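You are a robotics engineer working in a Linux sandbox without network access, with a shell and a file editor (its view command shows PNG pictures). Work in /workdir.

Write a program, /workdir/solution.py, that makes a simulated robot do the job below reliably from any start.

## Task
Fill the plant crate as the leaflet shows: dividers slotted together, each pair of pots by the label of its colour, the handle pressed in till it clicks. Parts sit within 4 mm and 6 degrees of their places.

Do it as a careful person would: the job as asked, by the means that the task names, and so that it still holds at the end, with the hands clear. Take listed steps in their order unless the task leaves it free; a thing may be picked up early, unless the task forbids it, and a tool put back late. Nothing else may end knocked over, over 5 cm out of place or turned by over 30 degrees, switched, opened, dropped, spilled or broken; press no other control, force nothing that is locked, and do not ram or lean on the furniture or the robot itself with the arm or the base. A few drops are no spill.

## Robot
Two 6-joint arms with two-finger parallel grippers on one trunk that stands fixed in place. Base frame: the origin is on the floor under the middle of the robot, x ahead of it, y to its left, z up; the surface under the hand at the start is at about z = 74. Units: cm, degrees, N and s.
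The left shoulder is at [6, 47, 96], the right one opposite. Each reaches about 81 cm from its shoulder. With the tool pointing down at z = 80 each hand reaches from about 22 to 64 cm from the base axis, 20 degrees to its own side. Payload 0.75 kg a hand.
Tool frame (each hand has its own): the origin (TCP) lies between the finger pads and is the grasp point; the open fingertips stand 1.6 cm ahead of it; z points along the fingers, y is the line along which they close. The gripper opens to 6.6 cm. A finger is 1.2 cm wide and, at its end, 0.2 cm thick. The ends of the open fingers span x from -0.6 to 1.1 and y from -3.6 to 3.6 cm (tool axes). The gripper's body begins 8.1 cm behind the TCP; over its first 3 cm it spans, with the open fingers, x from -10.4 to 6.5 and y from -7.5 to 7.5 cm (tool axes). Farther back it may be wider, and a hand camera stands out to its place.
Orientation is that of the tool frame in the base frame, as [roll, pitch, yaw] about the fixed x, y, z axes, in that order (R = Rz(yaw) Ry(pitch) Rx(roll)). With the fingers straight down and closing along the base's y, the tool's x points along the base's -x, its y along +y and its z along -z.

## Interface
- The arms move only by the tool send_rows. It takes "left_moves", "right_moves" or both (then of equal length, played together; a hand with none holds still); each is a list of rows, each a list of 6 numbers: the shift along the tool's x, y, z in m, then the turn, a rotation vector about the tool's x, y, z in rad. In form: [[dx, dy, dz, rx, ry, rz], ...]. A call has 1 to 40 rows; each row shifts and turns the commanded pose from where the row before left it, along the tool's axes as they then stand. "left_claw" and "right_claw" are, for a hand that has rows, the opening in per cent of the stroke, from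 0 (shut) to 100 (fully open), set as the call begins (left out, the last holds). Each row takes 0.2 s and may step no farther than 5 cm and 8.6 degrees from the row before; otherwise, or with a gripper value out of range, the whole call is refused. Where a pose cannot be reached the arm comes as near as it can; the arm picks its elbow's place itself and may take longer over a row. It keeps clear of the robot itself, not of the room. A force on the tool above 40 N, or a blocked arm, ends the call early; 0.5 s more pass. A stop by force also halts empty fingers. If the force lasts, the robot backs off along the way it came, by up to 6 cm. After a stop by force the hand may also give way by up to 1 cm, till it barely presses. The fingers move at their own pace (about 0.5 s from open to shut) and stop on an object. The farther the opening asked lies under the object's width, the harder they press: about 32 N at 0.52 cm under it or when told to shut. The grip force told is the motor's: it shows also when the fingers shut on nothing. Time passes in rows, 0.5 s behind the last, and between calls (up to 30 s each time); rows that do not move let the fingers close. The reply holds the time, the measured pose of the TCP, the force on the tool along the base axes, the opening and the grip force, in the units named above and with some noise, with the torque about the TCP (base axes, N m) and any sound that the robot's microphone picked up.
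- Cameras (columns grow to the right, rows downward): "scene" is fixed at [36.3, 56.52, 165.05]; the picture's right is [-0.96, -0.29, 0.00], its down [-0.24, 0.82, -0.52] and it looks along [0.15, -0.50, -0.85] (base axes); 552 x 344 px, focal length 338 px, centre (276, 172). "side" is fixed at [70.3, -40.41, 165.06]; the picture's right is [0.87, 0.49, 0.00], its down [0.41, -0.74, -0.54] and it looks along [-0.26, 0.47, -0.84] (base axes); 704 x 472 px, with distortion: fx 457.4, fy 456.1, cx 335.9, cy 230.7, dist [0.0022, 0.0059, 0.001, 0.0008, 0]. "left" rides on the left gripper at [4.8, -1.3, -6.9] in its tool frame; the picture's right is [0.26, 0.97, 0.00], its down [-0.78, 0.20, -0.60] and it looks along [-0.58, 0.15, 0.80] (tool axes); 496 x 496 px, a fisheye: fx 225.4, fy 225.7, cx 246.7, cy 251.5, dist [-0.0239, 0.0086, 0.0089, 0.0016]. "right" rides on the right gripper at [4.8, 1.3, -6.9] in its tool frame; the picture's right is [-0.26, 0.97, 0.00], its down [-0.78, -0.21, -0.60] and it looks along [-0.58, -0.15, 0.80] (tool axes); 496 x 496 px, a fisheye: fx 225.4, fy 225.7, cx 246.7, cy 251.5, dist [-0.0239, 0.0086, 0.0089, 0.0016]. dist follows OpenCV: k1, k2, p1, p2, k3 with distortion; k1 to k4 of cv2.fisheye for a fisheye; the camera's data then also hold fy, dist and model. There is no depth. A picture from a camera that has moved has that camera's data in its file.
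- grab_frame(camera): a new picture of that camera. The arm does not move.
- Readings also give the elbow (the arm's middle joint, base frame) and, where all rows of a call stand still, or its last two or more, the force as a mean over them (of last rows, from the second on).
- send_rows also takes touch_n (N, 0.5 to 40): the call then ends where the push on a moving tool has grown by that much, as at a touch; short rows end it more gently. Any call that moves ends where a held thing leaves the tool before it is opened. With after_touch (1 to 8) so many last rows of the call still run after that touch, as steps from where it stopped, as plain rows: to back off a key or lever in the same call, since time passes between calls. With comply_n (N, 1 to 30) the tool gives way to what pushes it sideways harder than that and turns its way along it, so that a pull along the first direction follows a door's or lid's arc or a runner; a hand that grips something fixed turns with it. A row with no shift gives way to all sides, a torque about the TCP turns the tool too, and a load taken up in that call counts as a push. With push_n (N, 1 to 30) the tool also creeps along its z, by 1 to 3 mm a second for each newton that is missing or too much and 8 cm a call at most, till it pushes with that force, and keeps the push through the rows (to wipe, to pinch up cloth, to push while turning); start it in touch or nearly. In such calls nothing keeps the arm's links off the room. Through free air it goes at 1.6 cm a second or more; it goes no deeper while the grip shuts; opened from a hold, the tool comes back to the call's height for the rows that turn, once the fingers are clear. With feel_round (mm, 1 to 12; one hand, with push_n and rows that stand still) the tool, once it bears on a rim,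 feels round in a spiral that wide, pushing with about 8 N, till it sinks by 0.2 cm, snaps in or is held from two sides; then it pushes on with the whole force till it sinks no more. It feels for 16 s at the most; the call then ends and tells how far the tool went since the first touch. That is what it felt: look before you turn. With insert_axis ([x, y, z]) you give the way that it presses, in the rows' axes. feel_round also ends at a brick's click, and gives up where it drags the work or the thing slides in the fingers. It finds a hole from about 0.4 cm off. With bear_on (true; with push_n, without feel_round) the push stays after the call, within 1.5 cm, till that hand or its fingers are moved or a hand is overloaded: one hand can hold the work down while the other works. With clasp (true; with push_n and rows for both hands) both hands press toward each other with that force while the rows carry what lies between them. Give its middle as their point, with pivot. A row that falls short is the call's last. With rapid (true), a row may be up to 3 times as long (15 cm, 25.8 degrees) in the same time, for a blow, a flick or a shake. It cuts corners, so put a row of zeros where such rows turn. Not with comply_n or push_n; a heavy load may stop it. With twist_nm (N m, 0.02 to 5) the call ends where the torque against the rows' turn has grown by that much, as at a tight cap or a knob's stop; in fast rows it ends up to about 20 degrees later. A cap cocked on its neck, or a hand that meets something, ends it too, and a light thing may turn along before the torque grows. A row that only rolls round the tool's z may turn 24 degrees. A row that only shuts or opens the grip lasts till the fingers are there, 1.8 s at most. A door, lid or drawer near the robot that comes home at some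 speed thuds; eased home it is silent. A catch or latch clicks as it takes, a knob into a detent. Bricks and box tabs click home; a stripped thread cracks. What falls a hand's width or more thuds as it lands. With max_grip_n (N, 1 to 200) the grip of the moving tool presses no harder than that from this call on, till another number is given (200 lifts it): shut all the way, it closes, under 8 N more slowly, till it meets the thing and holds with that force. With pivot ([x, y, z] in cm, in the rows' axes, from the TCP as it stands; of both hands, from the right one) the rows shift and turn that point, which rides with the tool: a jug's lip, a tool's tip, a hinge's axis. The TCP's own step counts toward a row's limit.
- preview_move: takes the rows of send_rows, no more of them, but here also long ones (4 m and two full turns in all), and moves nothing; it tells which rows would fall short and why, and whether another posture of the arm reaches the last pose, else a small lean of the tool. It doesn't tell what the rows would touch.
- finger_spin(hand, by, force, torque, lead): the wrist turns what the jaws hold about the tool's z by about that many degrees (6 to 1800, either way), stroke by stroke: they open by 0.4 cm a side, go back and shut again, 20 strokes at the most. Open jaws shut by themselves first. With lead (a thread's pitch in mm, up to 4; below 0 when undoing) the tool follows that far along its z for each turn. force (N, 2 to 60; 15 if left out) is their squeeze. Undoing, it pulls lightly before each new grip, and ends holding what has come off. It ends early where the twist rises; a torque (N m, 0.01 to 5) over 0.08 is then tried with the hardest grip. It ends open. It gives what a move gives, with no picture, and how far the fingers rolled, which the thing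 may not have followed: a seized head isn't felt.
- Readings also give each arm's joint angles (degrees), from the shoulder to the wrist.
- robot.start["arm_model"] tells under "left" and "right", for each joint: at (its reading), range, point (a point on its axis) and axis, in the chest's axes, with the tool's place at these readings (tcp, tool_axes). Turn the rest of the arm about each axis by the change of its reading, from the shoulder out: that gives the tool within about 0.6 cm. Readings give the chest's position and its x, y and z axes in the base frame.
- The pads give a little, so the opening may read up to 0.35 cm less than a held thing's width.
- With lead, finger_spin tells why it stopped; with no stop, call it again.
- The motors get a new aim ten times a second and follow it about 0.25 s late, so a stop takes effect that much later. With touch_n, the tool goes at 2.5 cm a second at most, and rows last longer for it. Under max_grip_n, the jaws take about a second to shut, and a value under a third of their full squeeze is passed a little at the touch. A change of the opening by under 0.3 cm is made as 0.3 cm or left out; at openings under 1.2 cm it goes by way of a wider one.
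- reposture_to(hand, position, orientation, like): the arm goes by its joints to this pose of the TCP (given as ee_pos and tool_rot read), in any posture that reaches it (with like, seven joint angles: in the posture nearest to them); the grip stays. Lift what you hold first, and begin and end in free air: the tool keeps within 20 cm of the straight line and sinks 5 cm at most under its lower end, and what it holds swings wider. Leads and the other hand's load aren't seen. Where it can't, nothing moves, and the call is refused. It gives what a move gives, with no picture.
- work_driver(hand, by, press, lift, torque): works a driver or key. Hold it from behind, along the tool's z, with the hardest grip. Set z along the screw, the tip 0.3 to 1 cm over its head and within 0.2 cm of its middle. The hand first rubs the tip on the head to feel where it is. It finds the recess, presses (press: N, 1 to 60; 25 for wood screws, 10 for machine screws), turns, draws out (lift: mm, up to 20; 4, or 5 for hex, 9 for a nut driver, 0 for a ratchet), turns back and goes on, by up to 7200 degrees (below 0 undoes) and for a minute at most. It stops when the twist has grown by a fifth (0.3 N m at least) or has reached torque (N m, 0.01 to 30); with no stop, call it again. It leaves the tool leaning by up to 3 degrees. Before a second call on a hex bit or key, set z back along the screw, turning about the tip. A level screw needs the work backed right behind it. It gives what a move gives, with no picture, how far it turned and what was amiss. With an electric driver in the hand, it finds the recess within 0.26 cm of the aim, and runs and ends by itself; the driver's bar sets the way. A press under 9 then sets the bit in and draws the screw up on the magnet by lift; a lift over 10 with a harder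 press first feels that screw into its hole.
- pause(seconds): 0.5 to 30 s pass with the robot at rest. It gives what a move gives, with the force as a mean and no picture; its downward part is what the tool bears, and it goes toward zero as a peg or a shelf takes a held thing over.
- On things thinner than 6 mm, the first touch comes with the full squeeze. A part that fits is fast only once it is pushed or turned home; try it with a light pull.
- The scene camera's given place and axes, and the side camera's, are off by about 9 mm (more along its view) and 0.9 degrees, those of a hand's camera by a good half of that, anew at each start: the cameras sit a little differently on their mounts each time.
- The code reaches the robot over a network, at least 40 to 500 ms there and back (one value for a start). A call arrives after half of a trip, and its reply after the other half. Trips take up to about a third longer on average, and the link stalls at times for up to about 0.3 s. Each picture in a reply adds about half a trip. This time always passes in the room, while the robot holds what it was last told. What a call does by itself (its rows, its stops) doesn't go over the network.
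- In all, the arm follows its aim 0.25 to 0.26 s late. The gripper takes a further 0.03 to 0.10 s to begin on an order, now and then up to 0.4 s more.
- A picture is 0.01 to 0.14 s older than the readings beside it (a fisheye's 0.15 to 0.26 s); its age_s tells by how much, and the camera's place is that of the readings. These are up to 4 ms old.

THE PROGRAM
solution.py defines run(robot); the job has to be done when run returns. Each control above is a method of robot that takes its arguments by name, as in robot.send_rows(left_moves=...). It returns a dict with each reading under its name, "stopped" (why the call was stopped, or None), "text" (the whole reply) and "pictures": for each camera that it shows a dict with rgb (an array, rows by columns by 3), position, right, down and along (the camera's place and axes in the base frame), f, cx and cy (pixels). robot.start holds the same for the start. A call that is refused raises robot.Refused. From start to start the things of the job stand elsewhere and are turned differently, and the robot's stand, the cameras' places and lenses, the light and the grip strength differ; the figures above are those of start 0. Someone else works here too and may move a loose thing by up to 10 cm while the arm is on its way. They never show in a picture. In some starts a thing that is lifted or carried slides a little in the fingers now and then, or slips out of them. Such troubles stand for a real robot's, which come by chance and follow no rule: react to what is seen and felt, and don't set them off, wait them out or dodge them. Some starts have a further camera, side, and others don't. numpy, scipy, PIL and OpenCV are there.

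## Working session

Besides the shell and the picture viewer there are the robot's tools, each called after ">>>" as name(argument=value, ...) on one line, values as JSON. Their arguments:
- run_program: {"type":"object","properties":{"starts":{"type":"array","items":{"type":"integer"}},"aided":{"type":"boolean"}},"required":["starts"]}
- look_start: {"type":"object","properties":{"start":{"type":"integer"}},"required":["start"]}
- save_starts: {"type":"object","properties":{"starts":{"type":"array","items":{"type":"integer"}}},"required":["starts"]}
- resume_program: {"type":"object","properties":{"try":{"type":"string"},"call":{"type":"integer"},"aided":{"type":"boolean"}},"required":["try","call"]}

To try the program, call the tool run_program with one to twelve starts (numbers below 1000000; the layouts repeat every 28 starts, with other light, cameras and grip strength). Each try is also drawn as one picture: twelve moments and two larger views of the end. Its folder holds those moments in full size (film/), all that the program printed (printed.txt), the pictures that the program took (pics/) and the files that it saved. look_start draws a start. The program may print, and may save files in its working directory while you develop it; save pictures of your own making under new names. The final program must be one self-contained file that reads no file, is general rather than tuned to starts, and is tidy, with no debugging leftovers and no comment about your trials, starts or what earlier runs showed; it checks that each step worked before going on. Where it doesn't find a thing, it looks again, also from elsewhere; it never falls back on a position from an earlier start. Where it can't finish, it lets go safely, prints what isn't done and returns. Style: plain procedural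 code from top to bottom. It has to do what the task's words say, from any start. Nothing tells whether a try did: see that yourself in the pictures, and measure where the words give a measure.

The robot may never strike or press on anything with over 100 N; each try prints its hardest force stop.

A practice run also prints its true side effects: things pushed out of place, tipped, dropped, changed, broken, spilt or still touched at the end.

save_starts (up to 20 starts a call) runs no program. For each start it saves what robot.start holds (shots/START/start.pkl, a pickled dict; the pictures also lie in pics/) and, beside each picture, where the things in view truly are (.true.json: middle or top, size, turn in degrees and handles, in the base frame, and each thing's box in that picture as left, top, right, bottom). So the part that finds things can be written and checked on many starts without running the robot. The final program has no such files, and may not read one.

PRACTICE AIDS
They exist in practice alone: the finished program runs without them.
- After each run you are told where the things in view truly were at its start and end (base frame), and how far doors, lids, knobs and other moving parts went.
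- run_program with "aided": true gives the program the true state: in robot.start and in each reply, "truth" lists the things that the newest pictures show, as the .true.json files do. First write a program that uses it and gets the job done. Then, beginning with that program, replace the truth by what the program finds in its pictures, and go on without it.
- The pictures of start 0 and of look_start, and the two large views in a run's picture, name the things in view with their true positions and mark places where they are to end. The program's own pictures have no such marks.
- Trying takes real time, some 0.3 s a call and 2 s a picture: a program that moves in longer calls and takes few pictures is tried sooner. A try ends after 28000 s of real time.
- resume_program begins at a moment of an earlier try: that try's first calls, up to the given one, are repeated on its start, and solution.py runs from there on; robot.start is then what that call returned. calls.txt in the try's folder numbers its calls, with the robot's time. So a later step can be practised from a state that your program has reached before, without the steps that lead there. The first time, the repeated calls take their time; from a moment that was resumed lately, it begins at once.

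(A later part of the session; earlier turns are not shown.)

```bash
cd /workdir; cat src/d_fit.py src/e_arm.py
```

```text
# ---------------------------------------------------------------- fitting shapes to pictures


def camera_pose(picture):
    axes = np.transpose([picture["right"], picture["down"], picture["along"]])
    return pose(picture["position"], Rotation.from_matrix(axes).as_matrix())


def project(picture, points):
    """Pixels of points given in the camera's axes."""
    x, y, z = np.moveaxis(points, -1, 0)
    if picture.get("model") == "fisheye":
        radius = np.hypot(x, y) + 1e-9
        angle = np.arctan2(radius, z)
        scale = angle * np.polyval(list(picture["dist"][::-1]) + [1], angle ** 2) / radius
    else:
        scale = 1 / np.maximum(z, 1e-3)
    return np.stack([picture["f"] * x * scale + picture["cx"],
                     picture.get("fy", picture["f"]) * y * scale + picture["cy"]], -1)


def in_view(picture, points):
    uv = project(picture, points)
    height, width = picture["rgb"].shape[:2]
    inside = (uv > 4).all(-1) & (uv[..., 0] < width - 5) & (uv[..., 1] < height - 5) & (points[..., 2] > 0)
    if picture.get("model") == "fisheye":
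        inside &= np.hypot(uv[..., 0] - width / 2, uv[..., 1] - height / 2) < width / 2 - 8
    return inside


def colours_at(picture, uv):
    if "smooth" not in picture:
        picture["smooth"] = cv2.GaussianBlur(picture["rgb"].astype(np.float32), (0, 0), 0.7)
    grid = uv.astype(np.float32).reshape(len(uv), -1, 2)
    colour = cv2.remap(picture["smooth"], grid, None, cv2.INTER_CUBIC, borderMode=cv2.BORDER_REPLICATE)
    return colour.reshape(*uv.shape[:-1], 3)


def hidden(eye, points, things, poses, skin=0.04):
    """Which points lie behind a solid, shrunk by the skin, as seen from the eye."""
    behind = np.zeros(len(points), bool)
    ways = unit(points - eye)
    for name, thing in things.items():
        to_middle = carry(poses[name], thing["middle"]) - eye
        near = np.flatnonzero(to_middle @ to_middle - (ways @ to_middle) ** 2 < (thing["size"] + 1) ** 2)
        if not len(near):
            continue
        back = inverse(poses[name])
        start = carry(back, eye)
        rays = carry(back, points[near]) - start
        for planes, _ in thing["solids"]:
            gap = -(planes[:, :3] @ start + planes[:, 3] + skin)
            if (gap > 0).all():
                continue
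            slope = rays @ planes[:, :3].T
            at = gap / np.where(np.abs(slope) < 1e-9, 1e-9, slope)
            enter = np.where(slope < 0, at, 0).max(1)
            leave = np.where(slope >= 0, at, 1).min(1)
            behind[near] |= enter < np.minimum(leave, 1)
    return behind


def scan(picture, camera, name, things, poses, reach):
    """Edge strength across each visible edge sample of a thing, up to reach pixels to both sides."""
    edges, T, eye = things[name]["edges"], poses[name], poses[camera][:3, 3]
    back = inverse(poses[camera])
    points = carry(T, edges[:, :3])
    tangent, inward = edges[:, 3:6] @ T[:3, :3].T, edges[:, 6:9] @ T[:3, :3].T
    radius, flare, ray = edges[:, 12:13], edges[:, 13:], points - eye
    aside = np.cross(tangent, ray)
    away = (flare * (tangent * ray).sum(1)[:, None] - np.abs(radius)) / np.linalg.norm(aside, axis=1)[:, None]
    out = away * np.cross(unit(aside), tangent) + np.sign(radius) * np.sqrt(np.maximum(1 - away ** 2, 0)) * unit(aside)
    points, inward, tangent = points + np.abs(radius) * out, inward - np.abs(radius) * out, tangent + flare * out
    keep = in_view(picture, carry(back, points)) & (np.abs(away[:, 0]) < 0.9)
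    keep &= np.linalg.norm(np.cross(tangent, unit(points - eye)), axis=1) > 0.2
    keep[keep] = ~hidden(eye, points[keep], things, poses)
    if not keep.any():
        return None
    points, tangent, inward, weights = points[keep], tangent[keep], inward[keep], edges[keep, 9:12]
    uv = project(picture, carry(back, points))
    rate = np.stack([project(picture, carry(back, points + d)) - uv for d in np.eye(3) * 1e-3], -1) * 1e3
    along = unit(np.einsum("nij,nj->ni", rate, tangent))
    across = np.c_[-along[:, 1], along[:, 0]]
    rate = np.einsum("ni,nij->nj", across, rate)
    side = np.where((rate * inward).sum(1) < 0, -1, 1)[:, None]
    across, rate = across * side, rate * side
    offsets = np.arange(-2 * reach - 2, 2 * reach + 3) / 2
    lanes = uv[:, None] + offsets[:, None] * across[:, None]
    colour = sum(colours_at(picture, lanes + k * along[:, None]) for k in (-0.8, 0, 0.8)) / 3
    change = colour[:, 2:] - colour[:, :-2]
    strength = np.where(weights.any(1)[:, None], np.einsum("nkc,nc->nk", change, weights),
                        np.linalg.norm(change, axis=2) * 0.6)
    level = (colour.mean((1, 2))[:, None] + 40) / 170
    return {"camera": camera, "name": name, "points": points, "rate": rate, "uv": uv, "across": across,
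            "index": np.flatnonzero(keep), "strength": np.maximum(strength, 0) / level}


def nearest_edges(strength):
    """Offset in pixels and trust of the likeliest edge on each scan line."""
    middle = strength.shape[1] // 2
    inner = strength[:, 1:-1]
    peak = (inner >= strength[:, :-2]) & (inner > strength[:, 2:]) & (inner > 3)
    far = (np.arange(1, strength.shape[1] - 1) - middle) / middle
    merit = peak * inner / (inner + 15) * np.exp(-1.5 * far ** 2)
    best = merit.argmax(1) + 1
    before, top, after = (strength[np.arange(len(best)), best + k] for k in (-1, 0, 1))
    shift = 0.5 * (before - after) / np.minimum(before - 2 * top + after, -1e-6)
    return (best + np.clip(shift, -1, 1) - middle) / 2, (merit.max(1) > 0) * top / (top + 10)


def edge_jacobian(lines, poses, free):
    J = np.zeros((len(lines["points"]), 6 * len(free)))
    for name, sign in ((lines["name"], 1), (lines["camera"], -1)):
        if name in free:
            k = 6 * free.index(name)
            J[:, k:k + 6] += sign * np.c_[lines["rate"], np.cross(lines["points"] - poses[name][:3, 3], lines["rate"])]
    return J


def tie(a, b, expected, shift, angle, at=(0, 0, 0)):
    """Belief that b stands at the expected pose in a: spreads in cm and degrees, about a point or axes fixed in b."""
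    spread = np.r_[np.broadcast_to(shift, 3), np.radians(np.broadcast_to(angle, 3))]
    at = pose(at) if np.ndim(at) == 1 else at
    return a, b, expected @ at, spread, at


def tie_equations(ties, poses, free):
    H, g = np.eye(6 * len(free)) * 1e-6, np.zeros(6 * len(free))
    for a, b, expected, spread, at in ties:
        A, B = poses[a] @ expected, poses[b] @ at
        to_own = np.kron(np.eye(2), A[:3, :3].T) / spread[:, None]
        J = np.zeros((6, 6 * len(free)))
        for name, sign in ((b, 1), (a, -1)):
            if name in free:
                k = 6 * free.index(name)
                lever = np.eye(6)
                lever[:3, 3:] = -skew(B[:3, 3] - poses[name][:3, 3])
                J[:, k:k + 6] += sign * to_own @ lever
        H += J.T @ J
        g -= J.T @ (to_own @ step_between(A, B))
    return H, g


def scan_all(views, things, poses, reach):
    found = [scan(picture, camera, name, things, poses, reach) for picture, camera, names in views for name in names]
    return [lines for lines in found if lines is not None]


def apply_step(poses, free, step):
    for k, name in enumerate(free):
        poses[name] = nudge(poses[name], step[6 * k:6 * k + 6])


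def search(views, things, poses, free, ties, reach):
    """Coarse fit: draws poses from what the ties allow and narrows down on those that meet most edges."""
    found = scan_all(views, things, poses, reach)
    if not found:
        return
    J = np.vstack([edge_jacobian(lines, poses, free) for lines in found])
    strength = np.vstack([lines["strength"] for lines in found])
    random = np.random.default_rng(0)
    pick = random.permutation(len(J))[:400]
    J, strength = J[pick], strength[pick] / (strength[pick] + 12)
    H, g = tie_equations(ties, poses, free)
    expected = np.linalg.solve(H, g)
    mean, cov = expected, np.linalg.inv(H)
    rows, last = np.arange(len(J)), strength.shape[1] - 1
    for blur in np.geomspace(max(1.0, reach / 6), 0.7, 7):
        merit = gaussian_filter1d(strength, 2 * blur, axis=1, mode="constant")
        merit[:, [0, -1]] = 0
        steps = random.multivariate_normal(mean, cov, 1500, check_valid="ignore")
        column = np.clip(np.rint(2 * steps @ J.T).astype(int) + last // 2, 0, last)
        score = merit[rows, column].mean(1)
        doubt = np.einsum("ni,ij,nj->n", steps - expected, H, steps - expected)
        best = steps[np.argsort(0.002 * doubt * score.max() - score)[:40]]
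        mean, cov = best.mean(0), 1.5 * np.cov(best.T) + 0.02 * cov
    apply_step(poses, free, best[:10].mean(0))


def refine(views, things, poses, free, ties, reaches=(4, 3, 2, 2)):
    """Fine fit of the free poses. Returns for each camera and thing: edges met, and edges in view."""
    tally = {}
    for reach in reaches:
        found = scan_all(views, things, poses, reach)
        if not found:
            break
        J = np.vstack([edge_jacobian(lines, poses, free) for lines in found])
        offset, trust = np.hstack([nearest_edges(lines["strength"]) for lines in found])
        H, g = tie_equations(ties, poses, free)
        step = np.zeros(len(g))
        for width in np.geomspace(reach / 2, 0.2 * reach + 0.1, 5):
            weight = trust / (1 + ((offset - J @ step) / width) ** 2) ** 2
            step = np.linalg.solve(H + J.T @ (weight[:, None] * J), g + J.T @ (weight * offset))
        apply_step(poses, free, step)
        met = (np.abs(offset - J @ step) < 0.9) & (trust > 0.3)
        for lines, part in zip(found, np.split(met, np.cumsum([len(lines["uv"]) for lines in found]))):
            tally[lines["camera"], lines["name"]] = (int(part.sum()), len(part))
    return tally

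# ---------------------------------------------------------------- arms
# A hand has three poses: as commanded, as read from its motors, and as it truly is.
# The command lies off the reading by the arm's sag, and on the move also by each joint's friction.
# The truth lies off the reading by a bias (joint offsets and a small rest), learnt from pictures.

JOINTS = [0, 1, 3, 4, 5, 6]
DOWN = np.diag([-1.0, 1.0, -1.0])
STROKE = 6.6
WRIST = 20.0
REACH = 59.2
SHOULDER = 1
LEVERS = np.array([55.0, 55.0, 30.0, 15.0, 20.0, 7.0])


class Trouble(Exception):
    """A step of the job that could not be done."""


def forward(hand, joints):
    """Tool pose at these joint angles (rad), and how each joint moves the tool."""
    T, axes, points = np.eye(4), [], []
    for axis, point, angle in zip(hand.axes, hand.points, joints - hand.zero):
        axes.append(T[:3, :3] @ axis)
        points.append(carry(T, point))
        R = cv2.Rodrigues(axis * angle)[0]
        T = T @ pose(point - R @ point, R)
    T = T @ hand.tool_at_zero
    return T, np.c_[np.cross(axes, T[:3, 3] - points), axes].T


def joints_for(hand, T, joints):
    scale = np.repeat([1 / WRIST, 1], 3)
    for _ in range(30):
        now, J = forward(hand, joints)
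        J = J * scale[:, None]
        step = np.linalg.solve(J.T @ J + 1e-4 * np.eye(6), J.T @ (scale * step_between(now, T)))
        joints = joints + step * min(1, 0.3 / (np.abs(step).max() + 1e-12))
        joints = np.clip(joints, *hand.limits.T)
        if np.abs(step).max() < 1e-5:
            break
    return joints


def stretch(hand, T):
    """Distance from shoulder to wrist for tool poses; a low wrist counts more, as the shoulder's range ends."""
    arm = T[..., :3, 3] - WRIST * T[..., :3, 2] - hand.points[SHOULDER]
    return np.linalg.norm(arm, axis=-1) + 0.25 * np.maximum(0, -arm[..., 2])


def reachable(hand, T, limit=REACH):
    """T, drawn toward the shoulder as far as need be."""
    T = T.copy()
    while stretch(hand, T) > limit:
        T[:2, 3] += 0.5 * unit(hand.points[SHOULDER, :2] - T[:2, 3])
    return T


def take_readings(hand, reply):
    hand.read = pose(reply[hand.name + "_ee_pos"], turn(*reply[hand.name + "_tool_rot"]))
    hand.joints = np.radians(reply[hand.name + "_joint angles"])[JOINTS]
    hand.gap = reply[hand.name + "_finger_gap"]


def make_hand(robot, name):
    model = robot.start["arm_model"][name]
    chest = np.array(robot.start["chest position"])
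    hand = SimpleNamespace(robot=robot, name=name, side=1 if name == "left" else -1, holds=None, grip=None)
    hand.axes = unit(np.array(model["axis"])[JOINTS])
    hand.points = np.array(model["point"])[JOINTS] + chest
    hand.zero = np.radians(model["at"])[JOINTS]
    hand.limits = np.radians(model["range"])[JOINTS]
    hand.tool_at_zero = pose(model["tcp"] + chest, Rotation.from_matrix(np.transpose(model["tool_axes"])).as_matrix())
    take_readings(hand, robot.start)
    hand.command = hand.aim = hand.read
    hand.sag, hand.friction, hand.bias = np.zeros(6), np.zeros(6), np.zeros(12)
    hand.bias_doubt = np.diag(np.r_[np.radians([0.7, 0.7, 1.2, 2, 2.5, 4]), [0.2] * 3, np.radians([0.4] * 3)] ** 2)
    hand.mount = hand.given_mount = inverse(hand.read) @ camera_pose(robot.start["pictures"][name])
    return hand


def bias_map(hand, joints):
    return np.c_[forward(hand, joints)[1], np.eye(6)]


def true_pose(hand):
    return nudge(hand.read, bias_map(hand, hand.joints) @ hand.bias)


def reading_for(hand, T, joints):
    """What the motors read when the tool truly is at T."""
    read = T
    for _ in range(2):
        joints = joints_for(hand, read, joints)
        read = nudge(T, -bias_map(hand, joints) @ hand.bias)
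    return read


def learn_bias(hand, seen):
    """Takes in that a picture showed the tool at this pose."""
    H, doubt = bias_map(hand, hand.joints), hand.bias_doubt
    doubt[6:, 6:] += np.diag(np.r_[[0.1] * 3, np.radians([0.25] * 3)] ** 2)
    gain = doubt @ H.T @ np.linalg.inv(H @ doubt @ H.T + np.diag(np.r_[[0.005] * 3, [2e-4] * 3] ** 2))
    hand.bias = hand.bias + gain @ (step_between(hand.read, seen) - H @ hand.bias)
    hand.bias_doubt = doubt - gain @ H @ doubt


def send(hand, commands, gap=None, **options):
    """Leads the command through these poses, a row for each where the step allows it."""
    rows, at = [], hand.command
    for T in commands:
        step = step_between(at, T)
        count = int(max(1, np.ceil(np.linalg.norm(step[:3]) / 4.8), np.ceil(np.linalg.norm(step[3:]) / 0.14)))
        for _ in range(count):
            rows.append((np.r_[step[:3] @ at[:3, :3] / 100, step[3:] @ at[:3, :3]] / count).tolist())
            at = nudge(at, step / count)
    if gap is not None:
        options[hand.name + "_claw"] = float(np.clip(100 * gap / STROKE, 0, 100))
    for first in range(0, len(rows), 40):
        reply = hand.robot.send_rows(**{hand.name + "_moves": rows[first:first + 40]}, **options)
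        take_readings(hand, reply)
        hand.command = at
        reply["short"] = reply["stopped"] or any("out of reach" in key for key in reply)
        if reply["short"]:
            hand.command = hand.aim = hand.read
            break
    return reply


def stroke(hand, stops, pace=2.5, blocked=False, **options):
    """Moves the tool through true poses, pace cm a row, with each joint's friction added on the way.
    Unless the way may be blocked, what it then falls short by is put down to sag."""
    aim, strain, commands = hand.aim, np.zeros(6), []
    joints = joints_for(hand, aim, hand.joints)
    for T, speed in zip(stops, np.broadcast_to(pace, len(stops))):
        step = step_between(aim, reading_for(hand, T, joints))
        count = int(max(1, np.ceil(np.linalg.norm(step[:3]) / speed),
                        np.ceil(np.degrees(np.linalg.norm(step[3:])) / min(7, 1 + 3 * speed))))
        for _ in range(count):
            aim = nudge(aim, step / count)
            before, joints = joints, joints_for(hand, aim, joints)
            strain = np.clip(strain + 8 * (joints - before), -hand.friction, hand.friction)
            commands.append(nudge(aim, hand.sag + forward(hand, joints)[1] @ strain))
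    hand.aim = aim
    reply = send(hand, commands + commands[-1:] * 2 + [nudge(aim, hand.sag)], **options)
    if not blocked and hand.aim is aim:
        hand.aim, hand.sag = hand.read, step_between(hand.read, hand.command)
    return reply


def miss(hand, T):
    """How far the tool is from T, counting a turn by what it does 10 cm away."""
    step = step_between(true_pose(hand), T)
    return max(np.linalg.norm(step[:3]), 10 * np.linalg.norm(step[3:]))


def move(hand, stops, within=1.0, pace=2.5, **options):
    """A stroke, and further ones until the tool is that near to the last stop."""
    reply = stroke(hand, stops, pace, **options)
    for _ in range(4):
        if reply["short"] or miss(hand, stops[-1]) < within:
            break
        reply = stroke(hand, stops[-1:], np.min(pace))
    return reply


def set_gap(hand, gap, **options):
    return send(hand, [hand.command] * 2, gap, **options)


def measure_friction(hand):
    """Comes to the same command from both sides; each joint stops short by its friction."""
    joints = joints_for(hand, hand.command, hand.joints)
    way = np.array([1, -1, 1, 1, -1, 1])
    ends = []
    for side in (way, -way):
        send(hand, [forward(hand, joints + np.radians(swing) * side)[0] for swing in (3, 3, 1.5, 0)])
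        ends.append(hand.joints)
    hand.friction = np.maximum((ends[0] - ends[1]) / 2 * way, np.radians(0.1))
    hand.kicks = np.tile(np.maximum(hand.friction, np.radians(0.2)), (2, 1))
    send(hand, [forward(hand, joints - hand.friction * way)[0]])
    hand.aim, hand.sag = hand.read, step_between(hand.read, hand.command)


def loosen(hand):
    """Shakes the command ever less, so that each joint comes to rest midway in its friction."""
    J, rest = forward(hand, hand.joints)[1], hand.command
    swings = [hand.friction * (0.6 + 0.9 * left) + 0.25 * left / LEVERS for left in np.linspace(1, 0, 10)]
    send(hand, [nudge(rest, J @ (swing * (1, 1, -1, 1, 1, 1)) * (-1) ** k) for k, swing in enumerate(swings)] + [rest])
    hand.aim, hand.sag = hand.read, step_between(hand.read, hand.command)


def kick(hand, turns):
    """Turns single joints by small angles, each with one short push past its friction; the others rest."""
    J, before, rest = forward(hand, hand.joints)[1], hand.read, nudge(hand.read, hand.sag)
    moving = np.flatnonzero(turns)
    way = (turns[moving] > 0).astype(int)
    push = turns.copy()
    push[moving] += np.sign(turns[moving]) * hand.kicks[way, moving]
    send(hand, [nudge(rest, J @ push), nudge(rest, J @ turns * 0.7)])
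    scale = np.repeat([1, 5], 3)
    done = np.linalg.lstsq(J[:, moving] * scale[:, None], step_between(before, hand.read) * scale, rcond=None)[0]
    short = (turns[moving] - done) * np.sign(turns[moving])
    hand.kicks[way, moving] = np.clip(hand.kicks[way, moving] + 0.4 * short, 0.001, hand.friction[moving] + 0.008)
    hand.aim = hand.read


def sink(hand, depth):
    """Lowers the tool by about this much with the shoulder alone, so that it keeps to a known arc."""
    J, rest = forward(hand, hand.joints)[1][:, SHOULDER], nudge(hand.read, hand.sag)
    angle = -depth / J[2]
    push = [angle * part + np.sign(angle) * hand.friction[SHOULDER] for part in (0, 0.25, 0.5, 0.75, 1, 1, 1)]
    send(hand, [nudge(rest, J * turned) for turned in push + [angle / 2]])
    hand.aim = hand.read


def facing(yaw, lean=0.0):
    """Fingers down, the camera looking along yaw, the fingertips leaning that way too."""
    return turn(0, -lean, yaw) @ DOWN
```

```bash
cd /workdir; cat src/f_find.py src/g_look.py src/h_track.py
```

```text
# ---------------------------------------------------------------- finding things from afar

CELL = 0.5


def level_grid(half_x, half_y):
    x, y = np.meshgrid(np.arange(-half_x, half_x + 0.1, CELL), np.arange(-half_y, half_y + 0.1, CELL), indexing="ij")
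    return np.stack([x, y, 0 * x], -1)


def top_view(picture, camera, points):
    """The picture's colours at a grid of points, and where it shows them."""
    points = carry(inverse(camera), points)
    return colours_at(picture, project(picture, points)), in_view(picture, points)


def blueness(colour):
    return (colour[..., 2] - colour[..., 0]) / (colour.sum(-1) + 60)


def find_rectangle(views, grid, half_x, half_y, margin, yaws):
    """Pose of the rectangle that stands out most from its margin in these top views (values, where seen)."""
    spots = level_grid(*[np.ceil(np.hypot(half_x, half_y) + margin)] * 2)
    best = (-np.inf, None)
    for yaw in yaws:
        outside = (np.abs(spots @ turn(z=yaw))[..., :2] - (half_x, half_y)).max(-1)
        inner, outer = ((outside > low) & (outside <= low + margin) for low in (-margin, 0))
        score = 0
        for values, seen in views:
            means = []
            for band in (inner, outer):
                total, share = (cv2.filter2D(layer.astype(np.float32), -1, band / band.sum(),
                                             borderType=cv2.BORDER_CONSTANT) for layer in (values * seen, seen))
                means.append(total / (share + 1e-3))
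            score = score + (means[0] - means[1]) * share
        at = np.unravel_index(np.argmax(score), score.shape)
        if score[at] > best[0]:
            best = (score[at], pose(grid[at], turn(z=yaw)))
    return best[1]


def guess_board(pictures):
    grid = level_grid(45, 75) + (48, 0, BOARD_TOP)
    views = []
    for picture in pictures:
        colour, seen = top_view(picture, camera_pose(picture), grid)
        views.append((blueness(colour), seen & (colour.max(-1) > 60)))
    return find_rectangle(views, grid, 16, 43, 4, range(-30, 31, 3))


# ---------------------------------------------------------------- keeping track of things
# job.things holds the shapes and job.poses the poses of all that is known; a hand's pose is its camera's.
# job.seats holds the pose in the crate of each part that is already in it.


def trace(*words):
    print(*words)


def shoot(job, hand):
    picture = job.robot.grab_frame(camera=hand.name)["pictures"][hand.name]
    hand.read = camera_pose(picture) @ inverse(hand.given_mount)
    return picture


def place_riders(job):
    """Brings the poses of what rides on a hand or in the crate up to date."""
    for hand in job.hands:
        job.poses[hand.name] = true_pose(hand) @ hand.mount
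        job.things[hand.name] = gripper_shape(hand.gap, inverse(hand.mount))
        if hand.holds:
            job.poses[hand.holds] = true_pose(hand) @ hand.grip
    for name, seat in job.seats.items():
        job.poses[name] = job.poses["crate"] @ seat


def stays(job, name, shift, angle, at=(0, 0, 0)):
    """Belief that a thing is about where it is thought to be."""
    return tie("board", name, inverse(job.poses["board"]) @ job.poses[name], shift, angle, at)


def standing(job, name, shift, angle):
    return stays(job, name, (shift, shift, 0.01), (0.03, 0.03, angle))


def camera_stays(job, hand, shift, angle):
    return stays(job, hand.name, shift, angle, inverse(hand.mount)[:3, 3])


def share(tally, name):
    """Which share of a thing's edges in view was met; none where too few were in view."""
    met, seen = np.sum([(0, 0)] + [count for (_, thing), count in tally.items() if thing == name], axis=0)
    return met / max(seen, 20)


def calibrate_camera(hand, shots):
    """Finds how the camera sits on the hand from the fingers' edges in these (picture, opening)."""
    things = {k: finger_edges(gap) for k, (_, gap) in enumerate(shots)}
    views = [(picture, "camera", [k]) for k, (picture, _) in enumerate(shots)]
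    ties = [tie(0, "camera", hand.given_mount, 0.7, 0.35)]
    best = -1
    for reach in (20, 40, 60, 90):
        poses = {**dict.fromkeys(things, np.eye(4)), "camera": hand.given_mount}
        for width in (reach, reach // 2, 10):
            search(views, things, poses, ["camera"], ties, width)
        met, seen = np.sum(list(refine(views, things, poses, ["camera"], ties).values()), axis=0)
        if met / seen > best:
            best, hand.mount = met / seen, poses["camera"]
        if best > 0.85:
            break
    return best


def lookout(job, hand, along, yaw=0.0):
    """Tool pose from which a hand's camera overlooks the board's whole depth."""
    return reachable(hand, job.poses["board"] @ pose((-8, along, 21), facing(yaw, 20)), REACH - 1)


def aimed_at(views, names):
    return [(picture, camera, names) for picture, camera, _ in views]


def locate_camera(job, hand, view, shift, angle):
    """Wide search for a camera's pose among known things, from further starting poses while few edges are met."""
    things, poses, camera = job.things, job.poses, hand.name
    belief, first = camera_stays(job, hand, shift, angle), poses[camera]
    random, best = np.random.default_rng(0), (0, first)
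    for attempt in range(15):
        poses[camera] = nudge(first, random.normal(size=6) * belief[3] * 0.7 * (attempt > 0))
        for reach, part in ((60, 0.8), (25, 0.35), (10, 0.12)):
            search([view], things, poses, [camera], [camera_stays(job, hand, part * shift, part * angle)], reach)
        tally = refine([view], things, poses, [camera], [belief], (6, 4, 3, 2))
        met, seen = np.sum([(0, 0), *tally.values()], axis=0)
        best = max(best, (met / max(seen, 100), poses[camera]), key=lambda fit: fit[0])
        if best[0] > 0.62:
            break
    trace("locate", camera, attempt, round(best[0], 2))
    poses[camera] = best[1]
    return best[0]


def settle_base(job):
    """Sets the board, with all that is known on it, where both arms' readings agree best with their pictures."""
    poses = job.poses
    ties = [tie("base", "board", poses["board"], (3, 3, 0.2), (0.2, 0.2, 4))]
    ties += [tie("base", hand.name, hand.read @ hand.mount, 0.4, 2.5, inverse(hand.mount)[:3, 3]) for hand in job.hands]
    poses["base"] = np.eye(4)
    for _ in range(3):
        apply_step(poses, ["base"], np.linalg.solve(*tie_equations(ties, poses, ["base"])))
    back = inverse(poses.pop("base"))
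    for name in poses:
        poses[name] = back @ poses[name]
    for hand in job.hands:
        learn_bias(hand, poses[hand.name] @ inverse(hand.mount))


def find_crate(job, views):
    """Looks for the crate all over the board."""
    board = job.poses["board"]
    grid = level_grid(16, 43) + (0, 0, RIM / 2)
    tops = [top_view(picture, inverse(board) @ job.poses[camera], grid) for picture, camera, _ in views]
    tops = [(-blueness(colour), seen & (colour.max(-1) > 80)) for colour, seen in tops]
    job.poses["crate"] = board @ pose((0, 0, -RIM / 2)) @ find_rectangle(tops, grid, 7.5, 10.8, 2.5, range(-40, 41, 5))
    job.things["crate"] = crate_shape()
    views = aimed_at(views, ["crate"])
    for reach, shift, angle in ((30, 1.5, 5), (10, 0.4, 1.5)):
        search(views, job.things, job.poses, ["crate"], [standing(job, "crate", shift, angle)], reach)
    return share(refine(views, job.things, job.poses, ["crate"], [standing(job, "crate", 1, 3)], (6, 4, 3, 2)), "crate")


def balanced(job, picture, camera, points):
    """Colours at these points, rid of the picture's cast by way of the board's blue, and where they are in view."""
    colour, seen = top_view(picture, job.poses[camera], carry(job.poses["board"], level_grid(16, 43)[::4, ::4]))
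    blue = colour[seen & (blueness(colour) >= np.median(blueness(colour)[seen]))]
    colour, seen = top_view(picture, job.poses[camera], points)
    return colour * BOARD_BLUE / np.median(blue, axis=0), seen


def covered(eye, points, things, poses):
    """Which of these points have one of the things in front of them or right behind."""
    beyond = points + 8 * unit(points - eye)
    return hidden(eye, beyond.reshape(-1, 3), things, poses, -0.5).reshape(points.shape[:-1])


def lying(place, yaw):
    """Pose of a pot on its side on a level surface, its middle over this place, its plant toward yaw."""
    return pose(place, turn(z=yaw)) @ pose((0, 0, 2.03), turn(y=79.5)) @ pose((0, 0, -2.2))


def fit_pot(job, views, start, reach, shift):
    name = "pot"
    things, poses = {**job.things, name: pot_shape()}, {**job.poses, name: start}
    views = aimed_at(views, [name])
    level = pose(rotation=start[:3, :3].T @ poses["board"][:3, :3])
    upright = start[2, 2] > 0.9
    for width, spread in ((reach, shift), (6, 0.3)):
        belief = [tie("board", name, inverse(poses["board"]) @ poses[name], (spread, spread, 0.03),
                      (0.1, 0.1, 0.1 if upright else 12 * spread), pose((0, 0, 2.2)) @ level)]
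        search(views, things, poses, [name], belief, width)
    return share(refine(views, things, poses, [name], belief, (3, 2)), name), poses[name]


def tints(colour):
    """How far a balanced colour is that of a purple, green or yellow plant, or of clay: each from 0 to 1."""
    red, green, blue = np.moveaxis((colour + 5) / (colour + 5).sum(-1, keepdims=True), -1, 0)
    lead = [np.minimum(red, blue - 0.02) - green, green - np.maximum(red, blue) - 0.02,
            np.minimum(green - blue - 0.1, np.minimum(green - red + 0.12, red - green + 0.01)),
            np.minimum(red - green - 0.1, green - blue)]
    return np.clip(np.stack(lead, -1) / 0.03, 0, 1)


def tint_of(job, views, points, blind):
    """Votes for each of the three colours at these points, which the blind things may hide."""
    votes = np.zeros(3)
    for picture, camera, _ in views:
        colour, seen = balanced(job, picture, camera, points)
        seen[seen] = ~hidden(job.poses[camera][:3, 3], points[seen], *blind)
        votes += tints(colour)[seen][:, :3].sum(0)
    return votes


def find_pots(job, views, count):
    """Up to so many pots that aren't known yet: their poses, and the votes for their plants' colours."""
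    board = job.poses["board"]
    spots = level_grid(26, 53)[::2, ::2]
    grid = carry(board, spots + (0, 0, 3.3))
    eyes, signs, sights = [job.poses[camera][:3, 3] for _, camera, _ in views], [], []
    for eye, (picture, camera, _) in zip(eyes, views):
        colour, seen = balanced(job, picture, camera, grid)
        sights.append(seen & ~covered(eye, grid, job.things, job.poses))
        signs.append(tints(colour).max(-1) * sights[-1])
    found = []
    for _ in range(count + 8):
        merit = cv2.GaussianBlur(np.sum(signs, 0) / np.maximum(np.sum(sights, 0), 1), (0, 0), 1.4)
        at = np.unravel_index(np.argmax(merit), merit.shape)
        if len(found) == count or merit[at] < 0.15:
            break
        place = spots[at]
        floors = [z for z, possible in ((0, (np.abs(place[:2]) < (18, 45)).all()),
                                        (-BOARD_THICKNESS, (np.abs(place[:2]) > (15, 42)).any())) if possible]
        fits = [fit_pot(job, views, board @ pose(place + (0, 0, z)), 24, 1.3) for z in floors]
        if max(met for met, _ in fits) < 0.6:
            fits += [fit_pot(job, views, board @ lying(place + (0, 0, z), yaw), 20, 1.0)
                     for z in floors for yaw in range(0, 360, 45)]
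        met, T = max(fits, key=lambda fit: fit[0])
        middle = carry(T, (0, 0, 2.2))
        trace("  pot?", place[:2], round(merit[at], 2), round(met, 2), carry(inverse(board), middle), round(T[2, 2], 2))
        is_pot = met > 0.45 and all(np.linalg.norm(carry(other, (0, 0, 2.2)) - middle) > 3.5 for other, _ in found)
        if is_pot:
            clay = {"pot": shape([], pot_shape()["solids"][:1])}
            plant = np.vstack([level_grid(1.5, 1.5) * 0.8 + (0, 0, z) for z in (5, 5.8)])
            found.append((T, tint_of(job, views, carry(T, plant), ({**job.things, **clay}, {**job.poses, "pot": T}))))
        for eye, sign in zip(eyes, signs):
            sign[np.linalg.norm(spots - place, axis=-1) < 2] = 0
            sign[is_pot & covered(eye, grid, {"pot": pot_shape()}, {"pot": T})] = 0
    return found


def gripped(job, hand, shift, angle):
    """Belief that a held part lies flat between the fingers, where it may have slid and swung."""
    roll = angle if hand.holds == "handle" else 0.4
    return tie(hand.name, hand.holds, inverse(hand.mount) @ hand.grip, (shift, 0.04, shift), (roll, angle, 0.4),
               inverse(hand.grip))


def look(job, hands, loose=(), slip=1.0):
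    """Takes a picture with each of these hands, and fits to them their poses, the crate, what the hands hold
    and the loose things, each given as a belief. Returns the share of each thing's edges that was met."""
    things, poses = job.things, job.poses
    job.views = views = [(shoot(job, hand), hand.name, ["board", "crate"]) for hand in hands]
    place_riders(job)
    ties = [camera_stays(job, hand, 0.3, 0.9) for hand in hands] + [standing(job, "crate", 0.4, 1.5)]
    for view, belief in zip(views, ties):
        search([view], things, poses, [view[1]], [belief], 18)
    holders = [hand for hand in hands if hand.holds]
    for hand in holders:
        poses[hand.holds] = poses[hand.name] @ inverse(hand.mount) @ hand.grip
    loose = list(loose) + [gripped(job, hand, 0.15 * slip, 1.5 * slip) for hand in holders]
    for belief in ties[-1:] + loose:
        if belief[1] in job.seats:
            poses[belief[1]] = poses["crate"] @ job.seats[belief[1]]
        reach = int(np.clip(50 * belief[3][:3].max(), 8, 40))
        search(aimed_at(views, [belief[1]]), things, poses, [belief[1]], [belief], reach)
    ties += loose
    free = [belief[1] for belief in ties]
    tally = refine(aimed_at(views, ["board"] + free[len(hands):]), things, poses, free, ties, (5, 3, 2, 2))
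    met = {name: share(tally, name) for name in things}
    for hand in hands:
        tool = poses[hand.name] @ inverse(hand.mount)
        if hand.holds and met[hand.holds] > 0.35:
            hand.grip = inverse(tool) @ poses[hand.holds]
        learn_bias(hand, tool)
    for name in set(free) & set(job.seats):
        if met[name] > 0.35:
            job.seats[name] = inverse(poses["crate"]) @ poses[name]
    place_riders(job)
    trace_look(job, tally)
    return met


def rack_parts():
    """The parts in the rack: shape, and pose on the board."""
    parts = {"long divider": (divider_shape(10, (-3.3, 3.3), False), pose((5, RACK_Y, 0.3))),
             "handle": (handle_shape(), pose((12.98, RACK_Y, 0.4), turn(y=-1.6)))}
    for name, x in (("first short divider", -3), ("second short divider", 1)):
        parts[name] = (divider_shape(6.7, (0,), True), pose((x, RACK_Y, 0.3)))
    for k in range(3):
        parts[f"label {k + 1}"] = (label_shape(), pose((-11, RACK_Y + 7.5 * (k - 1), 0.3)))
    return parts


def racked(job, name):
    return stays(job, name, (0.05, 0.25, 0.02), (0.3, 1.0, 0.3))


def get_ready(job, hand, along, yaw):
    """Brings a hand over the board and measures its joints' friction and its camera's mount. Returns a picture."""
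    shots = [(job.robot.start["pictures"][hand.name], hand.gap)]
    stroke(hand, [lookout(job, hand, along, yaw)], TRAVEL, gap=2.0)
    measure_friction(hand)
    for _ in range(3):
        shots.append((shoot(job, hand), hand.gap))
        set_gap(hand, STROKE)
        shots.append((shoot(job, hand), hand.gap))
        met = calibrate_camera(hand, shots)
        trace(hand.name, "cal", round(met, 2), "friction", np.degrees(hand.friction))
        if met > 0.6:
            return shots[-1][0]
        shots = []
        stroke(hand, [raised(true_pose(hand), 3)], gap=4.0)
    raise Trouble(f"the {hand.name} camera doesn't make out its fingers")


def survey(job):
    """Gets to know the arms and cameras, the board with its rack, and the crate."""
    job.things["board"], job.poses["board"] = board_shape(), guess_board(job.robot.start["pictures"].values())
    for name, (form, place) in rack_parts().items():
        job.things[name], job.poses[name] = form, job.poses["board"] @ place
    left, right = job.hands
    pictures = [get_ready(job, left, 18, -10), get_ready(job, right, -12, 15)]
    place_riders(job)
    job.views = [(pictures[0], "left", ["board", "long divider"]), (pictures[1], "right", ["board", "crate"])]
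    locate_camera(job, left, job.views[0], 2, 3.5)
    trace("crate", round(find_crate(job, job.views[:1]), 2))
    locate_camera(job, right, job.views[1], 2.5, 4)
    settle_base(job)


def note_pots(job):
    """Adds the pots that the last pictures show and that aren't known yet."""
    for T, votes in find_pots(job, job.views, 6 - len(job.pots)):
        name = next(f"pot {k}" for k in range(1, 7) if f"pot {k}" not in job.pots)
        job.things[name], job.poses[name], job.pots[name] = pot_shape(), T, votes
        trace(name, carry(inverse(job.poses["board"]), T[:3, 3]), round(T[2, 2], 2), votes.round())


def gather_pots(job):
    """Looks over the board from one place after another till all six pots are known."""
    left, right = job.hands
    note_pots(job)
    for hand, along, yaw in ((right, -30, 0), (right, -36, -35), (right, -20, 45), (left, 12, -45), (right, -8, -30),
                             (left, 30, 0), (right, -40, 30)):
        if len(job.pots) == 6:
            break
        travel(job, hand, [lookout(job, hand, along, yaw)], gap=STROKE)
        look(job, [hand])
        note_pots(job)
```

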